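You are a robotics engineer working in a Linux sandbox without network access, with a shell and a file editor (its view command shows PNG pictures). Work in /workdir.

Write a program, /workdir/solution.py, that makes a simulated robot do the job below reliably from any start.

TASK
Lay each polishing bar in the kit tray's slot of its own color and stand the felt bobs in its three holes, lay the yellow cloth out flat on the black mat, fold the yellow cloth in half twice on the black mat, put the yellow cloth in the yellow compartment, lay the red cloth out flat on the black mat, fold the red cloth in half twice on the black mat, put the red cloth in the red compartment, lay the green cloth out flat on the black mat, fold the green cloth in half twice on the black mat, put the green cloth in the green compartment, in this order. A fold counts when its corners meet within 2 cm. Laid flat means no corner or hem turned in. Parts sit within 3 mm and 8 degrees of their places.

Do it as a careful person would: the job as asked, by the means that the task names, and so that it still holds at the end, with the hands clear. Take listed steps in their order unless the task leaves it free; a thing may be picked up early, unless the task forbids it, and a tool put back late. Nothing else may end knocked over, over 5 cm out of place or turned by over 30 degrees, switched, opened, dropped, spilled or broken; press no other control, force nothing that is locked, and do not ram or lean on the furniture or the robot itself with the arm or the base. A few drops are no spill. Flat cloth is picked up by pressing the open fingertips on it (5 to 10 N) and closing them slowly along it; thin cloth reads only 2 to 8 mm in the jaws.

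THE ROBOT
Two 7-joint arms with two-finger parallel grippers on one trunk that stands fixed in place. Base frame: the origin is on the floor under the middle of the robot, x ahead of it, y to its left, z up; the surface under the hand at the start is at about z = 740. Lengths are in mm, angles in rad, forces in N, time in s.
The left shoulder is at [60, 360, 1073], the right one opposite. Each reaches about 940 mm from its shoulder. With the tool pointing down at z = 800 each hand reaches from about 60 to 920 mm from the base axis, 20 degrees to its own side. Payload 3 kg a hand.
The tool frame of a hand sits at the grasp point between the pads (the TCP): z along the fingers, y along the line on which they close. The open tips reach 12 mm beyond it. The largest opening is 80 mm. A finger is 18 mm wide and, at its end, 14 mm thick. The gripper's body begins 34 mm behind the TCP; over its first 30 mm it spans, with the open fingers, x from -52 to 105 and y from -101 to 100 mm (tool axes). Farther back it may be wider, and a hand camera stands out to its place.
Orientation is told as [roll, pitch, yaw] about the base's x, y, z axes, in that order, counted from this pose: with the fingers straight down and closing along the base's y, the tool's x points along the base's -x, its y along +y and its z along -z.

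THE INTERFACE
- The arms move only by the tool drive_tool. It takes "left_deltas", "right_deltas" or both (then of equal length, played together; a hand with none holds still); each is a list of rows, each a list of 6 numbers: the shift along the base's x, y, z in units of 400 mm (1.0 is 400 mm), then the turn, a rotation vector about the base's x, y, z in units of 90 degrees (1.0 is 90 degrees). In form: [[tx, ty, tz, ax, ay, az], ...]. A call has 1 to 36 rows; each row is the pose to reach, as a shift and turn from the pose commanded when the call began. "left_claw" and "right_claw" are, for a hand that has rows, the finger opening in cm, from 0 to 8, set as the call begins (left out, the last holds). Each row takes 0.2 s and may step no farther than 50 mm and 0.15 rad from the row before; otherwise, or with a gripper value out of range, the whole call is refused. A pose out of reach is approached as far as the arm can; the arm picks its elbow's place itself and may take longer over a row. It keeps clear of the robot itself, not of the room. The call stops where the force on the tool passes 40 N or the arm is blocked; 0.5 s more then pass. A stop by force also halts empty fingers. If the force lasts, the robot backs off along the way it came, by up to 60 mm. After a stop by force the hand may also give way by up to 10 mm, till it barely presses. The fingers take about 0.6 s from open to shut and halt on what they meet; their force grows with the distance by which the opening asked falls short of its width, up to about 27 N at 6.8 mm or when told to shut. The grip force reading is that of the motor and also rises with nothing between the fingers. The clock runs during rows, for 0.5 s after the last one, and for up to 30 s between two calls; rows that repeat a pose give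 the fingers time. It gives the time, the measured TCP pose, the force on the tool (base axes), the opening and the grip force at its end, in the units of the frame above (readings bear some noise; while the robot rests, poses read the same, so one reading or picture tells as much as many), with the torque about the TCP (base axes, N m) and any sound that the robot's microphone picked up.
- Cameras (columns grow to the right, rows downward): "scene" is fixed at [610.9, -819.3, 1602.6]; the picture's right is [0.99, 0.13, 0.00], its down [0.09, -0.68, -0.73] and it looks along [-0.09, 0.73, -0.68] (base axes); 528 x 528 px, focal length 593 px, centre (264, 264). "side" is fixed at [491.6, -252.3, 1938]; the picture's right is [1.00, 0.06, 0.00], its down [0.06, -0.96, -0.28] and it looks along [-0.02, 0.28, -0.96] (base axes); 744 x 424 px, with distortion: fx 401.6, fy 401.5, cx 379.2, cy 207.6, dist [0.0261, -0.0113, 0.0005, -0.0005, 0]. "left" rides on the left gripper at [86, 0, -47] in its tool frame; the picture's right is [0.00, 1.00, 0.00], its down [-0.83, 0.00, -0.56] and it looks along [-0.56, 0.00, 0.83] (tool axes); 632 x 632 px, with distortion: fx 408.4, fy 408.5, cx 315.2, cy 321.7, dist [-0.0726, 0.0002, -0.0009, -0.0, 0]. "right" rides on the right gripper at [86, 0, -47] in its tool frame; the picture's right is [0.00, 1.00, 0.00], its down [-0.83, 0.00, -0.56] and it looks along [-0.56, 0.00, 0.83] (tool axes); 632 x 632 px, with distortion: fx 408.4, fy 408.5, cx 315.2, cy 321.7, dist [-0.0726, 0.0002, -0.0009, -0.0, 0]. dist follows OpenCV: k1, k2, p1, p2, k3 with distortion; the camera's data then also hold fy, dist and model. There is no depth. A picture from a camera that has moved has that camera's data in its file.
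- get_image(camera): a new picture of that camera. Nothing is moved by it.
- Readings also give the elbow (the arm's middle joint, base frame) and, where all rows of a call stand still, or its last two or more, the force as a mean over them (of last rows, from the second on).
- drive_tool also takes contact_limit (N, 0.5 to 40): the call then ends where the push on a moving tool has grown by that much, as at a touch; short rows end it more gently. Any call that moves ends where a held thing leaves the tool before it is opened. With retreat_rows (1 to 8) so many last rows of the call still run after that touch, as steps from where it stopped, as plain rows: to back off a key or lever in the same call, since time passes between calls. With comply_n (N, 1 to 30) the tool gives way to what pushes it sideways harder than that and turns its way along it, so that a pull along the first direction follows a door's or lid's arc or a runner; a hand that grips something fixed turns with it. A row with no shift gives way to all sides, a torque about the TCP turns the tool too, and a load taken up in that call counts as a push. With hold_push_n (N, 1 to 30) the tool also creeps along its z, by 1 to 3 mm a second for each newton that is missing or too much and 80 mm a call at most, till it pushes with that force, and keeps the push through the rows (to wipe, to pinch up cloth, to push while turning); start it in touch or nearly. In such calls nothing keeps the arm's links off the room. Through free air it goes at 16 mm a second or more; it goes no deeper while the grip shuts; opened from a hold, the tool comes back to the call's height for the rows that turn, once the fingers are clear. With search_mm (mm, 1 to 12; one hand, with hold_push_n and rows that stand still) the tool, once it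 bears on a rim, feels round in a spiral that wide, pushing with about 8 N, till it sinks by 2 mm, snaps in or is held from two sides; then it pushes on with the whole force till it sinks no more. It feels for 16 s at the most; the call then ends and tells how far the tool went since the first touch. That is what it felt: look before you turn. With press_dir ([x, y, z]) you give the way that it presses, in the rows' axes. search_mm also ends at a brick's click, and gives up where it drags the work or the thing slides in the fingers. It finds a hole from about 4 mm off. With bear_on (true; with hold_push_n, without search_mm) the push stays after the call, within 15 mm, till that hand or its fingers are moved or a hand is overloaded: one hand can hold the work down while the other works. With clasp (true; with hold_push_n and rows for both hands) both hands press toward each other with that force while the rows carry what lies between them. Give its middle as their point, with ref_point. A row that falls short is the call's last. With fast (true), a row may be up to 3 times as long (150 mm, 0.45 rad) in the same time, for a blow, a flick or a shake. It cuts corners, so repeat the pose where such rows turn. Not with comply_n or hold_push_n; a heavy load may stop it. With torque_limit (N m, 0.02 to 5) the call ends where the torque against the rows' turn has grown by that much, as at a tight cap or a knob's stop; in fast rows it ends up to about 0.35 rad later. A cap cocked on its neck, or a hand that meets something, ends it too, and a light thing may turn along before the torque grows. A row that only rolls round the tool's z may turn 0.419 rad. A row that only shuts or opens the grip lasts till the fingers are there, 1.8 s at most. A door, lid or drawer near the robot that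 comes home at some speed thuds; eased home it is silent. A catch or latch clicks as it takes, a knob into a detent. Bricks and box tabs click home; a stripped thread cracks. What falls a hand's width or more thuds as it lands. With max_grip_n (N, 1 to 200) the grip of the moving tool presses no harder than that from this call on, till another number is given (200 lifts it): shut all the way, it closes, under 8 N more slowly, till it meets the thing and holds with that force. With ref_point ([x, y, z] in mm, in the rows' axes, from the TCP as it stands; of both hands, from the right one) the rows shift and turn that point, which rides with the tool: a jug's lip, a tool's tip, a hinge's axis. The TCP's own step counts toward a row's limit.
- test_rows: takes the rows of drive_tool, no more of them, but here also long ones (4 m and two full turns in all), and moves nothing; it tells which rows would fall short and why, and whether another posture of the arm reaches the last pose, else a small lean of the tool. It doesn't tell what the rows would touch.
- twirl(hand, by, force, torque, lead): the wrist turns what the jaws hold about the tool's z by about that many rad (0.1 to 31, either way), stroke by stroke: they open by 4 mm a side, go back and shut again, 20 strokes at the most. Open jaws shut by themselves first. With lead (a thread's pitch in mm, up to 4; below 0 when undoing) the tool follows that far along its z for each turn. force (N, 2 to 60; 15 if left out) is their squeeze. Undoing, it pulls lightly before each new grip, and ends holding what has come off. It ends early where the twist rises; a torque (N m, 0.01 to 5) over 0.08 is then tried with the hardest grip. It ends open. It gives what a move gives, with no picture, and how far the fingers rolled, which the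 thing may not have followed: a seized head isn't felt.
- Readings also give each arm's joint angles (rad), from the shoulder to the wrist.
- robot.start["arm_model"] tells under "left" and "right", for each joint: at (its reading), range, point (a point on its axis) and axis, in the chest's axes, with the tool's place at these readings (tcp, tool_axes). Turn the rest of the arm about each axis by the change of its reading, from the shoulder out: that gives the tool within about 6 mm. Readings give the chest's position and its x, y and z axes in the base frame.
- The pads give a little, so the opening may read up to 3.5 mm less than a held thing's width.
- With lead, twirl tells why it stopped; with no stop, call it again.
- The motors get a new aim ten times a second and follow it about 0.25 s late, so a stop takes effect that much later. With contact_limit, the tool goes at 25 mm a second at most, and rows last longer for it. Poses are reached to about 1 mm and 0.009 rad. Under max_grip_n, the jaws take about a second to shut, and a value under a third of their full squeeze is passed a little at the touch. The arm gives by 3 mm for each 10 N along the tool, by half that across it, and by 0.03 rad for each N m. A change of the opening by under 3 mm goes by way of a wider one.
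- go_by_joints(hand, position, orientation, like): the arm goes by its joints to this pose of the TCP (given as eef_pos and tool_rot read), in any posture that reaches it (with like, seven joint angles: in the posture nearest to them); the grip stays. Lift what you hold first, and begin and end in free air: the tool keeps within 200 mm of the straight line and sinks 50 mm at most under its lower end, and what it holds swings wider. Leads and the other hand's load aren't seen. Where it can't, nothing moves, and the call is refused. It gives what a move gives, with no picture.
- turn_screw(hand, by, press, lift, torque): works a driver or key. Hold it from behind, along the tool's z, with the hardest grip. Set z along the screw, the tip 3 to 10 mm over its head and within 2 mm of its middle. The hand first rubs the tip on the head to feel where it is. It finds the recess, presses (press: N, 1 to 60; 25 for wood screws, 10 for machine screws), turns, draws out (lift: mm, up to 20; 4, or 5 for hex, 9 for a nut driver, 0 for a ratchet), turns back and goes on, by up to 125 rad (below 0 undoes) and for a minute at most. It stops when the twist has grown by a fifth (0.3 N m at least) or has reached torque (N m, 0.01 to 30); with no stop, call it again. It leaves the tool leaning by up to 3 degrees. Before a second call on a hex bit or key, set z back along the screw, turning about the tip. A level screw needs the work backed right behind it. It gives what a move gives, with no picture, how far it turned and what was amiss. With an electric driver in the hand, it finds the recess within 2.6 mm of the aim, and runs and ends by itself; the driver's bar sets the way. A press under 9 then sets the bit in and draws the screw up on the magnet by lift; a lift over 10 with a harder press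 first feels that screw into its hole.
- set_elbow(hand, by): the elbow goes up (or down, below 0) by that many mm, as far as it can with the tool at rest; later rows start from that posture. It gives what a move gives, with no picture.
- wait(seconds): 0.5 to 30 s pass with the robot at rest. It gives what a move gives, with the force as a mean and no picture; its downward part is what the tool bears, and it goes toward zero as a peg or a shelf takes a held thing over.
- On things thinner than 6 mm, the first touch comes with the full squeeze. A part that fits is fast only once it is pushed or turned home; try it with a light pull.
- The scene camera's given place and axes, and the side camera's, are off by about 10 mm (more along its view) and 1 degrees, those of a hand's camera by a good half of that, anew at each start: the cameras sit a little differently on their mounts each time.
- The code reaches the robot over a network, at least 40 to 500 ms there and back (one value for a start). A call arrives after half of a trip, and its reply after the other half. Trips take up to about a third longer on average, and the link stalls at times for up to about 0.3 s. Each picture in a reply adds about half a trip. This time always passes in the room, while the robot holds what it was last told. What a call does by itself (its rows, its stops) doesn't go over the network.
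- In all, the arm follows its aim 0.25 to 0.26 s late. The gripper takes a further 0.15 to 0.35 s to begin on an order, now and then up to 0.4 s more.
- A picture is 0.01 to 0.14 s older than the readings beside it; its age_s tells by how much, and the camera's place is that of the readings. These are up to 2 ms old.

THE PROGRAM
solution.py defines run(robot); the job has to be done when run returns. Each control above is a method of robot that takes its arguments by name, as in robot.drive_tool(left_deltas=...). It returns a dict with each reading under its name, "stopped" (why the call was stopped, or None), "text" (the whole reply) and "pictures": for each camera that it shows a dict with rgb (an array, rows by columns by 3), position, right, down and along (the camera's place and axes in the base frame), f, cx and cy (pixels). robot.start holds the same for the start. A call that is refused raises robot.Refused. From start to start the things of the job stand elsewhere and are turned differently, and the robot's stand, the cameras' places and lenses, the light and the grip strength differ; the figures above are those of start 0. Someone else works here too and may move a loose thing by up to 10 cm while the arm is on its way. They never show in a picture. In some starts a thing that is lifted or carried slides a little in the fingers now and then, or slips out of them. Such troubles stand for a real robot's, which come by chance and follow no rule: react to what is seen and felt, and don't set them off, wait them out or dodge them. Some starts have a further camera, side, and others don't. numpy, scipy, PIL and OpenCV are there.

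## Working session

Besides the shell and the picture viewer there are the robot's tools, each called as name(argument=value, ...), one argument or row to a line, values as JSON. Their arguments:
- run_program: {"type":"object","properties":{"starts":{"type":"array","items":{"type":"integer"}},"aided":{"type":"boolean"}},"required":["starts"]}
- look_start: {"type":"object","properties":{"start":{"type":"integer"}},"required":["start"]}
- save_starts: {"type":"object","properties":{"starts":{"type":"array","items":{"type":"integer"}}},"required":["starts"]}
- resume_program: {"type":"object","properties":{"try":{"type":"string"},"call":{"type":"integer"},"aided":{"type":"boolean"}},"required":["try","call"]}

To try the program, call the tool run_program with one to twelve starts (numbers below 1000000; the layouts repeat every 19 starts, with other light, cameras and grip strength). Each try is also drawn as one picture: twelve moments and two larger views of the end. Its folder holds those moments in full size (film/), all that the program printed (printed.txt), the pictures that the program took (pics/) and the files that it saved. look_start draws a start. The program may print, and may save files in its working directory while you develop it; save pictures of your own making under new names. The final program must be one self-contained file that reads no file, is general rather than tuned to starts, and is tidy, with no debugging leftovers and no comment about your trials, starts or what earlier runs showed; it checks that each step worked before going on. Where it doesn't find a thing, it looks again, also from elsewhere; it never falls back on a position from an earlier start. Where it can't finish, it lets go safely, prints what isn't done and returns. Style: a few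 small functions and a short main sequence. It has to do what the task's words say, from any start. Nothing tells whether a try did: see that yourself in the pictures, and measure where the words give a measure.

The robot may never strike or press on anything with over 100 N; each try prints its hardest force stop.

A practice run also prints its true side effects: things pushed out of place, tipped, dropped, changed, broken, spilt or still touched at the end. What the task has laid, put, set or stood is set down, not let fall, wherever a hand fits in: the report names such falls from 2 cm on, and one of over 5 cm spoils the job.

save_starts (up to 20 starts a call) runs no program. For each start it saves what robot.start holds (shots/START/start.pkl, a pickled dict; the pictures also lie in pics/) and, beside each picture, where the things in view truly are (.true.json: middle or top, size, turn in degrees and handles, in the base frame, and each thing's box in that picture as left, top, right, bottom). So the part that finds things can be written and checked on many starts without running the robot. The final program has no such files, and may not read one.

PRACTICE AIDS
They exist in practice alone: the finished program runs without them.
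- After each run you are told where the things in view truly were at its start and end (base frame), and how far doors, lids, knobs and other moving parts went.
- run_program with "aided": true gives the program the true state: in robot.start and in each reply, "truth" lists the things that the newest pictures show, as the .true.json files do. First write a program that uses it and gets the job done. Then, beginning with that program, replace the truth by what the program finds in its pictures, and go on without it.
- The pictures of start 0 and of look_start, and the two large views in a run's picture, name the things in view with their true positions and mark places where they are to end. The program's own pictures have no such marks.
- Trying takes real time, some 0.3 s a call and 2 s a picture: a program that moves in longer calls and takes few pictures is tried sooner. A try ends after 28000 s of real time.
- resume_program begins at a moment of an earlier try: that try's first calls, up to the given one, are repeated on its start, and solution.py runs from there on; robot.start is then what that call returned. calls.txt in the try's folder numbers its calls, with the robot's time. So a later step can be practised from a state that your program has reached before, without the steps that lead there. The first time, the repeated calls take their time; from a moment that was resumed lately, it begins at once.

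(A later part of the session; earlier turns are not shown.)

View /workdir/tmp/m.png

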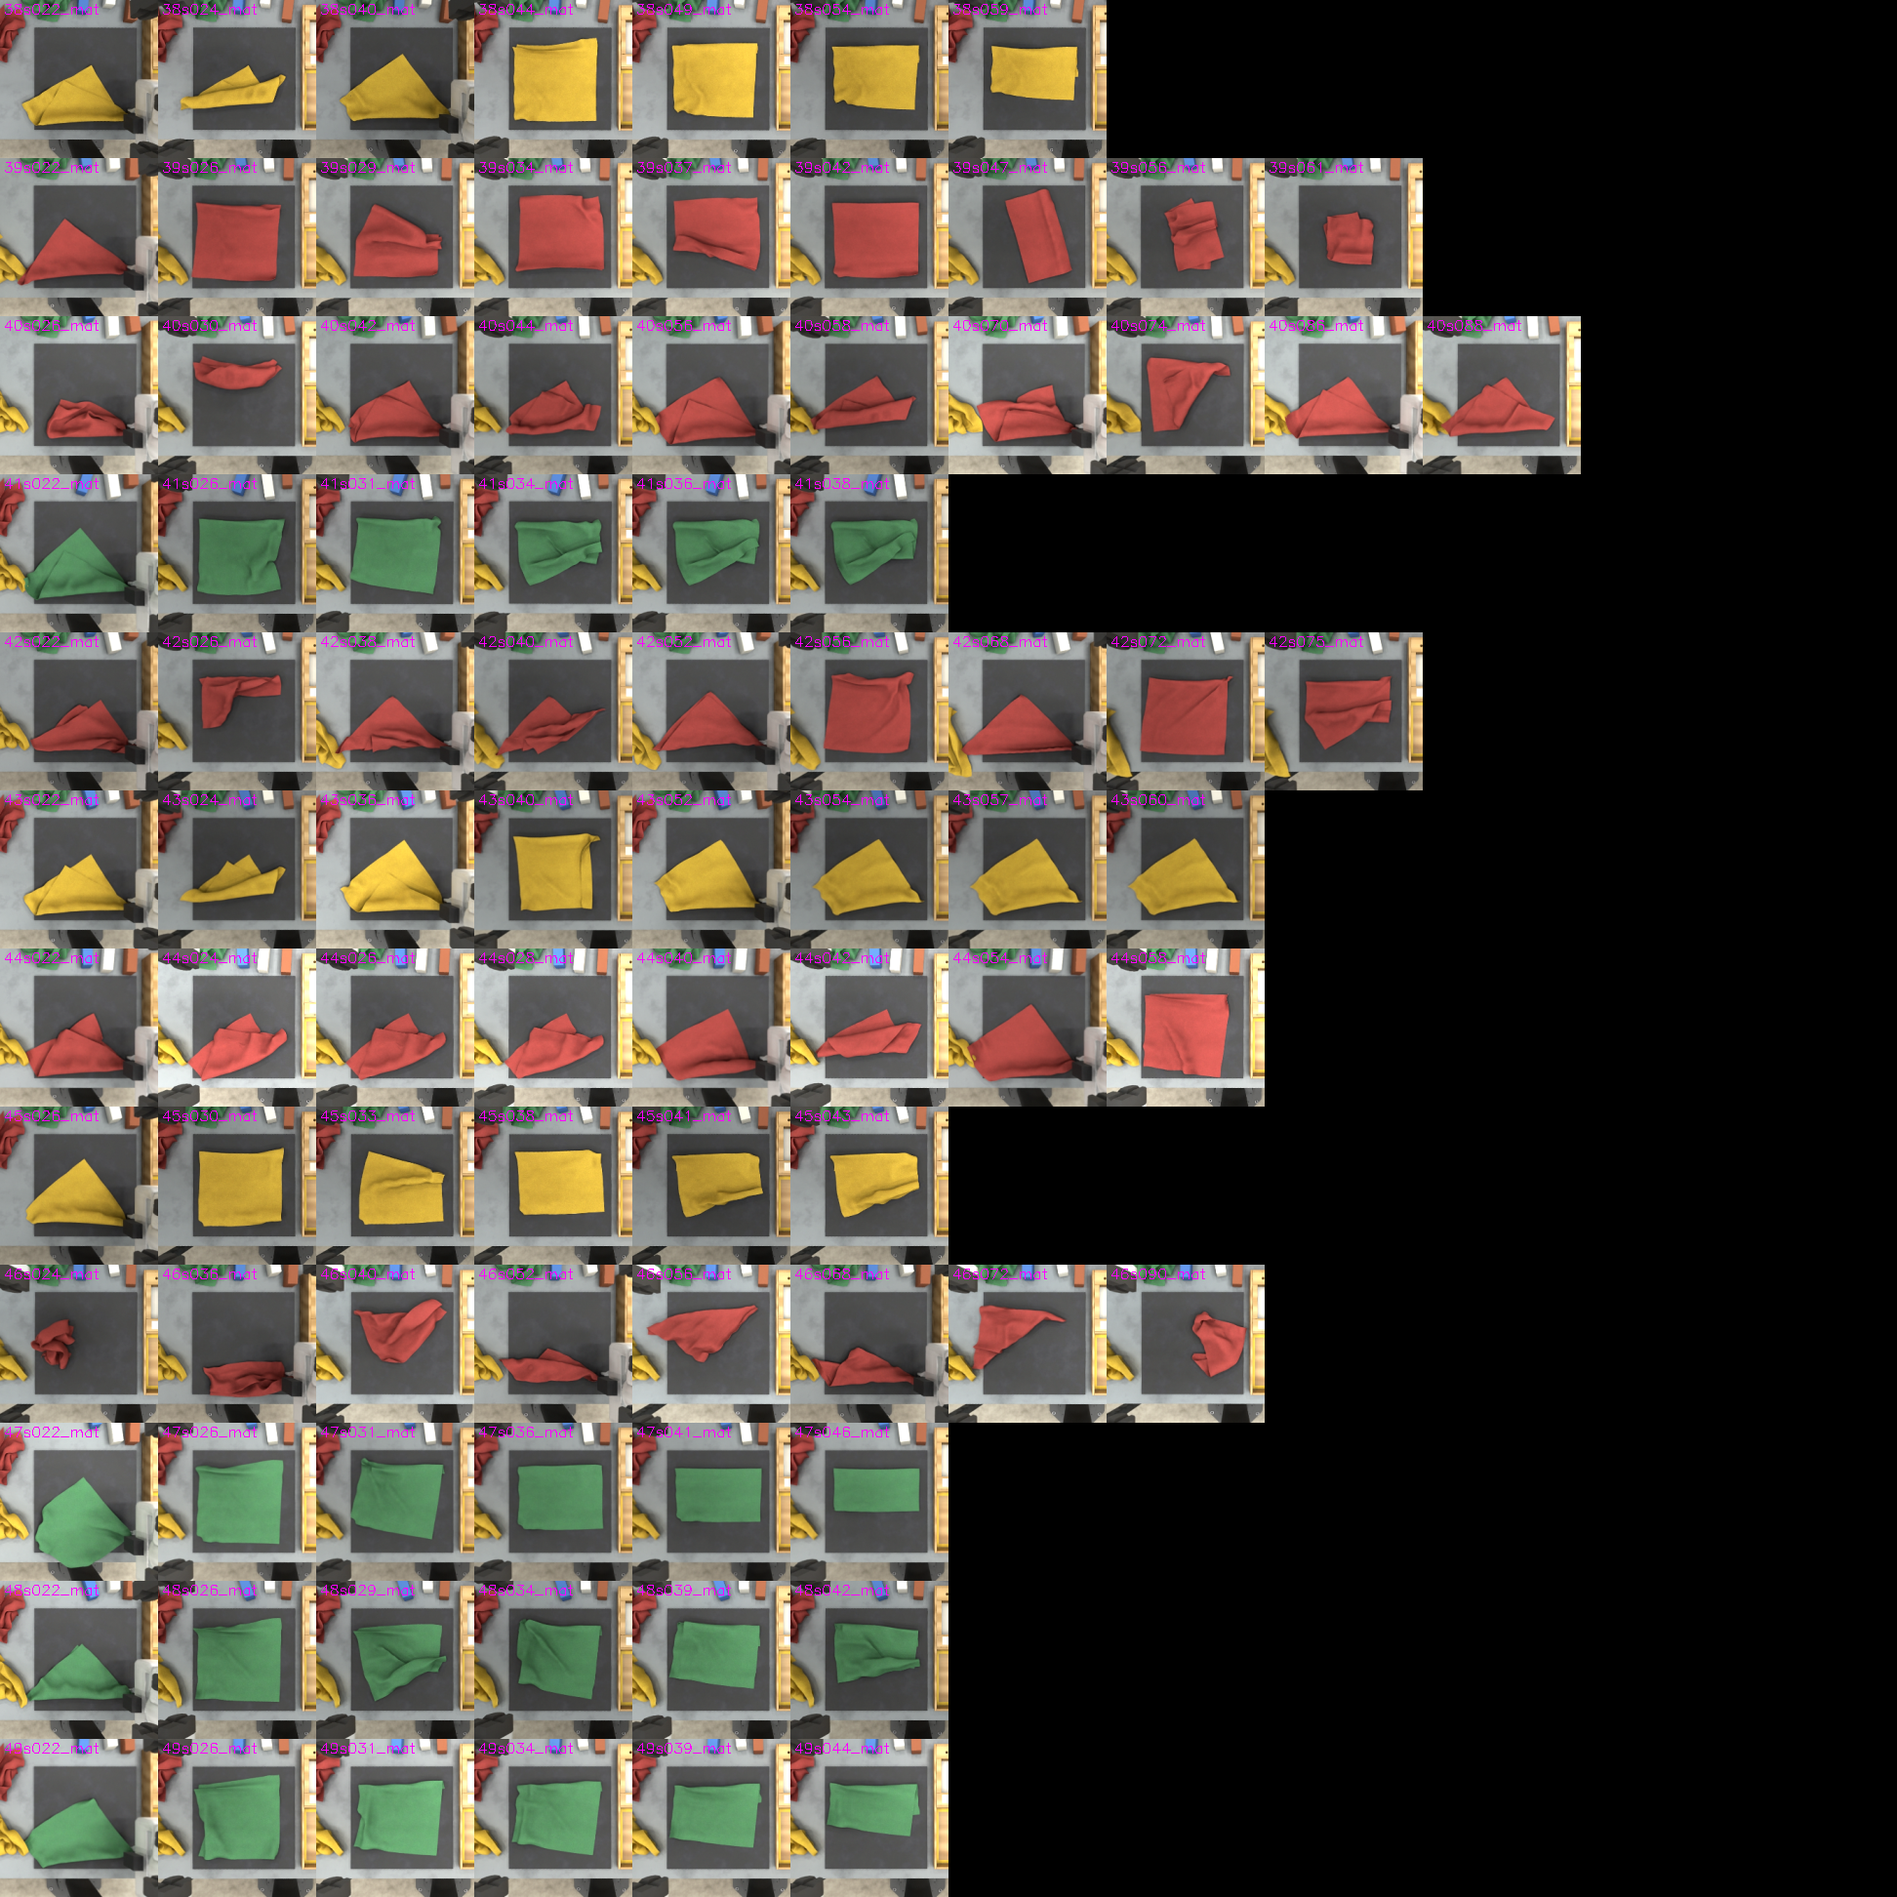

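```bash
cd /workdir && ls && cat src/a_core.py
```

```text
__pycache__
base.py
build.sh
dev.py
exp
mont.py
off.py
old
pics
py
runs
shots
solution.py
src
start0
tmp
"""Pack a polishing kit: bars into slots, bobs into holes, three cloths spread, folded and put away."""
from itertools import combinations, product

import cv2
import numpy as np
from scipy.ndimage import gaussian_filter1d, map_coordinates
from scipy.optimize import least_squares
from scipy.signal import find_peaks
from scipy.spatial.distance import cdist
from scipy.spatial.transform import Rotation
from scipy.stats import siegelslopes

PI = np.pi
HANDS = ("left", "right")
SIDE = {"left": 1, "right": -1}
OTHER = {"left": "right", "right": "left"}
UP = np.array([0.0, 0.0, 1.0])
TIP = 12.0  # the fingertips reach this far beyond the TCP
COLOURS = {  # ranges of hue and saturation
    "white": (-120, 240, 0.0, 0.24), "blue": (200, 235, 0.3, 1.0), "brown": (11, 26, 0.35, 1.0),
    "yellow": (38.5, 66, 0.58, 1.0), "red": (-25, 10.5, 0.35, 1.0), "green": (100, 160, 0.22, 1.0),
}


class Trouble(Exception):
    """A step did not work."""


# ---------------------------------------------------------------- geometry

def vec(*values):
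    return np.array(values, float)


def at(point, z):
    return vec(point[0], point[1], z)


def norm(v):
    return float(np.linalg.norm(v))


def unit(v):
    return v / max(norm(v), 1e-9)


def heading(angle):
    return vec(np.cos(angle), np.sin(angle), 0)


def bearing(v):
    return float(np.arctan2(v[1], v[0]))


def wrap(angle, period=2 * PI, about=0.0):
    return (angle - about + period / 2) % period - period / 2 + about


def spin(rotvec):
    return Rotation.from_rotvec(rotvec).as_matrix()


def tool(yaw=0.0, pitch=0.0, roll=0.0):
    """Tool axes as columns; with no angles the fingers point down and close along y."""
    return Rotation.from_euler("xyz", [roll, pitch, yaw]).as_matrix() @ np.diag([-1.0, 1.0, -1.0])


def outward(hand, turn=0.0, pitch=0.0):
    """Tool axes with the camera on the hand's own side; pitch -pi/2 points it at the other hand."""
    return tool(-SIDE[hand] * PI / 2 + turn, pitch)


# ---------------------------------------------------------------- pictures

class Picture:
    """A hand camera's picture with its corrected pose and neutral colours."""

    def __init__(self, data, place, mount, gains):
        self.rgb = data["rgb"].astype(np.float32) * gains.astype(np.float32)
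        self.lens = np.array([[data["f"], 0, data["cx"]], [0, data.get("fy", data["f"]), data["cy"]], [0, 0, 1.0]])
        self.dist = np.array(data.get("dist", np.zeros(5)), float)
        axes = np.column_stack([data["right"], data["down"], data["along"]])
        self.given = place, Rotation.from_matrix(axes).as_matrix()
        self.remount(mount)

    def remount(self, mount):
        self.eye = self.given[0] + self.given[1] @ mount[:3]
        self.axes = self.given[1] @ spin(mount[3:])

    def project(self, points):
        local = (np.asarray(points, float) - self.eye) @ self.axes
        depth = np.maximum(local[..., 2], 1e-3)
        x, y = np.clip(local[..., 0] / depth, -1.5, 1.5), np.clip(local[..., 1] / depth, -1.5, 1.5)
        k1, k2, p1, p2, k3 = self.dist
        r2 = x * x + y * y
        radial = 1 + r2 * (k1 + r2 * (k2 + r2 * k3))
        u = x * radial + 2 * p1 * x * y + p2 * (r2 + 2 * x * x)
        v = y * radial + 2 * p2 * x * y + p1 * (r2 + 2 * y * y)
        return np.stack([u, v], -1) * np.diag(self.lens)[:2] + self.lens[:2, 2]

    def rays(self, pixels):
        flat = cv2.undistortPoints(np.asarray(pixels, float).reshape(-1, 1, 2), self.lens, self.dist)[:, 0]
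        rays = np.column_stack([flat, np.ones(len(flat))]) @ self.axes.T
        return rays / np.linalg.norm(rays, axis=1, keepdims=True)

    def on_plane(self, pixels, z):
        rays = self.rays(pixels)
        return self.eye + rays * ((z - self.eye[2]) / rays[:, 2])[:, None]

    def sees(self, points, margin=2):
        pixels = self.project(points)
        return np.all((pixels > margin) & (pixels < vec(*self.rgb.shape[1::-1]) - 1 - margin), axis=-1)

    def sample(self, points):
        """Colours at a grid of points; black where the picture does not reach."""
        pixels = self.project(points).astype(np.float32)
        return cv2.remap(self.rgb, pixels[..., 0], pixels[..., 1], cv2.INTER_LINEAR)


class Plan:
    """A picture redrawn as seen from above, for things at the height of middle; rows run along x."""

    def __init__(self, picture, middle, reach, cell=1.0):
        self.corner, self.cell = middle - vec(reach, reach, 0), cell
        steps = np.arange(0, 2 * reach, cell)
        self.points = self.corner + np.stack(np.meshgrid(steps, steps, [0.0], indexing="ij"), -1)[:, :, 0]
        self.rgb = picture.sample(self.points)
        self.seen = picture.sees(self.points)

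    def place(self, pixels):
        """Base coordinates of (column, row) pixels."""
        pixels = np.asarray(pixels, float)
        return self.corner + self.cell * np.stack([pixels[..., 1], pixels[..., 0], 0 * pixels[..., 0]], -1)


def coloured(rgb, colour):
    """Brightness where the picture has this colour, zero elsewhere."""
    hue, saturation, value = cv2.split(cv2.cvtColor(cv2.GaussianBlur(rgb, (0, 0), 0.8), cv2.COLOR_RGB2HSV))
    hue = wrap(hue, 360, 60)
    first, last, palest, deepest = COLOURS[colour]
    return value * ((first <= hue) & (hue <= last) & (palest <= saturation) & (saturation <= deepest) & (value > 14))


def patches(mask, least=20):
    """The connected parts of a mask, largest first."""
    count, labels, stats, _ = cv2.connectedComponentsWithStats(mask.astype(np.uint8))
    order = sorted(range(1, count), key=lambda i: -stats[i, cv2.CC_STAT_AREA])
    return [labels == i for i in order if stats[i, cv2.CC_STAT_AREA] >= least]


def outline(mask):
    contours, _ = cv2.findContours(mask.astype(np.uint8), cv2.RETR_EXTERNAL, cv2.CHAIN_APPROX_NONE)
    return max(contours, key=len)[:, 0].astype(float)


def grown(mask, size):
    return cv2.dilate(mask.astype(np.uint8), cv2.getStructuringElement(cv2.MORPH_ELLIPSE, (size | 1, size | 1))) > 0


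def opened(mask, size):
    return grown(~grown(~mask, size), size)


def box_round(points):
    """Middle, length, width and bearing of the smallest rectangle round points on a level."""
    (x, y), (a, b), degrees = cv2.minAreaRect(points[:, :2].astype(np.float32))
    return vec(x, y, points[0, 2]), max(a, b), min(a, b), wrap(np.radians(degrees + (a < b) * 90), PI)


def faces(plan, colour, length, width, slack):
    """Middle and bearing of each evenly lit face of this colour and size, brightest first."""
    light, found = coloured(plan.rgb, colour), []
    peaks = cv2.GaussianBlur(light, (0, 0), 2.5 / plan.cell)
    for _ in range(25):
        spot = np.unravel_index(peaks.argmax(), peaks.shape)
        if peaks[spot] < 45:
            break
        for share in (0.88, 0.8):
            labels = cv2.connectedComponents(opened(light > share * peaks[spot], 5).astype(np.uint8))[1]
            face = (labels == labels[spot]) & (labels > 0)
            if face.any():
                middle, long, short, yaw = box_round(plan.place(outline(face)))
                full = face.sum() * plan.cell ** 2 > 0.7 * long * short
                if full and max(abs(long - length), abs(short - width)) < slack:
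                    found.append((middle, yaw))
                    break
        face[spot] = True
        peaks[grown(face, int(12 / plan.cell))] = 0
    return found


def meeting(eyes, rays):
    """The point nearest to all the rays, and its greatest distance from one of them."""
    across = [np.eye(3) - np.outer(ray, ray) for ray in rays]
    point = np.linalg.lstsq(sum(across), sum(a @ eye for a, eye in zip(across, eyes)), rcond=None)[0]
    return point, max(norm(a @ (point - eye)) for a, eye in zip(across, eyes))


# ---------------------------------------------------------------- the robot

class Rig:
    """The robot, driven by poses in the base frame, with calibrated hand cameras."""

    def __init__(self, robot):
        self.robot, self.state = robot, robot.start
        self.mount = {hand: np.zeros(6) for hand in HANDS}
        self.gains = {hand: np.ones(3) for hand in HANDS}
        self.camera = {}
        for hand in HANDS:
            data, axes = robot.start["pictures"][hand], self.axes(hand)
            self.camera[hand] = (data["position"] - self.tcp(hand)) @ axes, data["along"] @ axes

    def tcp(self, hand):
        return vec(*self.state[hand + "_eef_pos"])

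    def axes(self, hand):
        return tool(*self.state[hand + "_tool_rot"][::-1])

    def width(self, hand):
        return self.state[hand + "_width"]

    def force(self, hand):
        return vec(*self.state.get(hand + "_mean force", self.state[hand + "_wrist_force"]))

    def look(self, hand):
        place = self.tcp(hand) + self.axes(hand) @ self.camera[hand][0]
        return Picture(self.robot.get_image(camera=hand)["pictures"][hand], place, self.mount[hand], self.gains[hand])

    def wait(self, seconds):
        self.state = self.robot.wait(seconds=seconds)

    def viewpoint(self, hand, target, distance, axes):
        """The tool pose from which the hand's camera looks at target."""
        place, along = self.camera[hand]
        return target - axes @ (place + distance * along), axes

    def drive(self, rows, jaws=None, **options):
        """One call with rows of (shift in mm, turn in rad); tells why it was stopped, if it was."""
        for hand, steps in rows.items():
            options[hand + "_deltas"] = (np.array(steps, float) / np.repeat([400, PI / 2], 3)).tolist()
            if jaws is not None:
                options[hand + "_claw"] = jaws / 10
        self.state = self.robot.drive_tool(**options)
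        return self.state["stopped"]

    def stay(self, hands, rows=1, **options):
        return self.drive({hand: np.zeros((rows, 6)) for hand in hands}, **options)

    def follow(self, ways, step=45.0, ease=False, rest=0, **options):
        """Take each hand through its (point, axes) stations in step with the other; axes may be None."""
        paths = self.interpolate(ways, step, ease, rest)
        bases = {hand: (self.tcp(hand), self.axes(hand)) for hand in ways}
        for first in range(0, max(map(len, paths.values())), 36):
            parts = {hand: path[first:first + 36] for hand, path in paths.items()}
            rows = {hand: [[*(point - bases[hand][0]), *Rotation.from_matrix(axes @ bases[hand][1].T).as_rotvec()]
                           for point, axes in part] for hand, part in parts.items()}
            if self.drive(rows, **options):
                break
            bases = {hand: part[-1] for hand, part in parts.items()}
        return self.state["stopped"]

    def interpolate(self, ways, step, ease, rest):
        count, legs = max(map(len, ways.values())), {}
        for hand, way in ways.items():
            point, axes, legs[hand] = self.tcp(hand), self.axes(hand), []
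            for goal, goal_axes in list(way) + [way[-1]] * (count - len(way)):
                goal_axes = axes if goal_axes is None else goal_axes
                legs[hand].append((point, axes, goal - point, Rotation.from_matrix(goal_axes @ axes.T).as_rotvec()))
                point, axes = goal, goal_axes
        cost = np.max([[max(norm(leg[2]) / step, norm(leg[3]) / 0.14, 1e-6) for leg in legs[hand]] for hand in ways], 0)
        ticks = np.arange(int(np.ceil(cost.sum())) + 4 * ease)
        speed = np.minimum(np.minimum(ticks + 1, len(ticks) - ticks), 5 if ease else 1)
        progress = np.interp(np.cumsum(speed) / speed.sum() * cost.sum(), np.r_[0, np.cumsum(cost)], range(count + 1))
        paths = {hand: [] for hand in ways}
        for part in np.r_[progress, [count] * rest]:
            index = min(int(part), count - 1)
            for hand in ways:
                point, axes, shift, turn = legs[hand][index]
                paths[hand].append((point + (part - index) * shift, spin((part - index) * turn) @ axes))
        return paths

    def move(self, ways, **options):
        """Like follow, for free air: being stopped is trouble."""
        if self.follow(ways, **options):
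            raise Trouble(self.state["stopped"])

    def go(self, hand, point, axes=None, **options):
        self.move({hand: [(point, axes)]}, **options)
```

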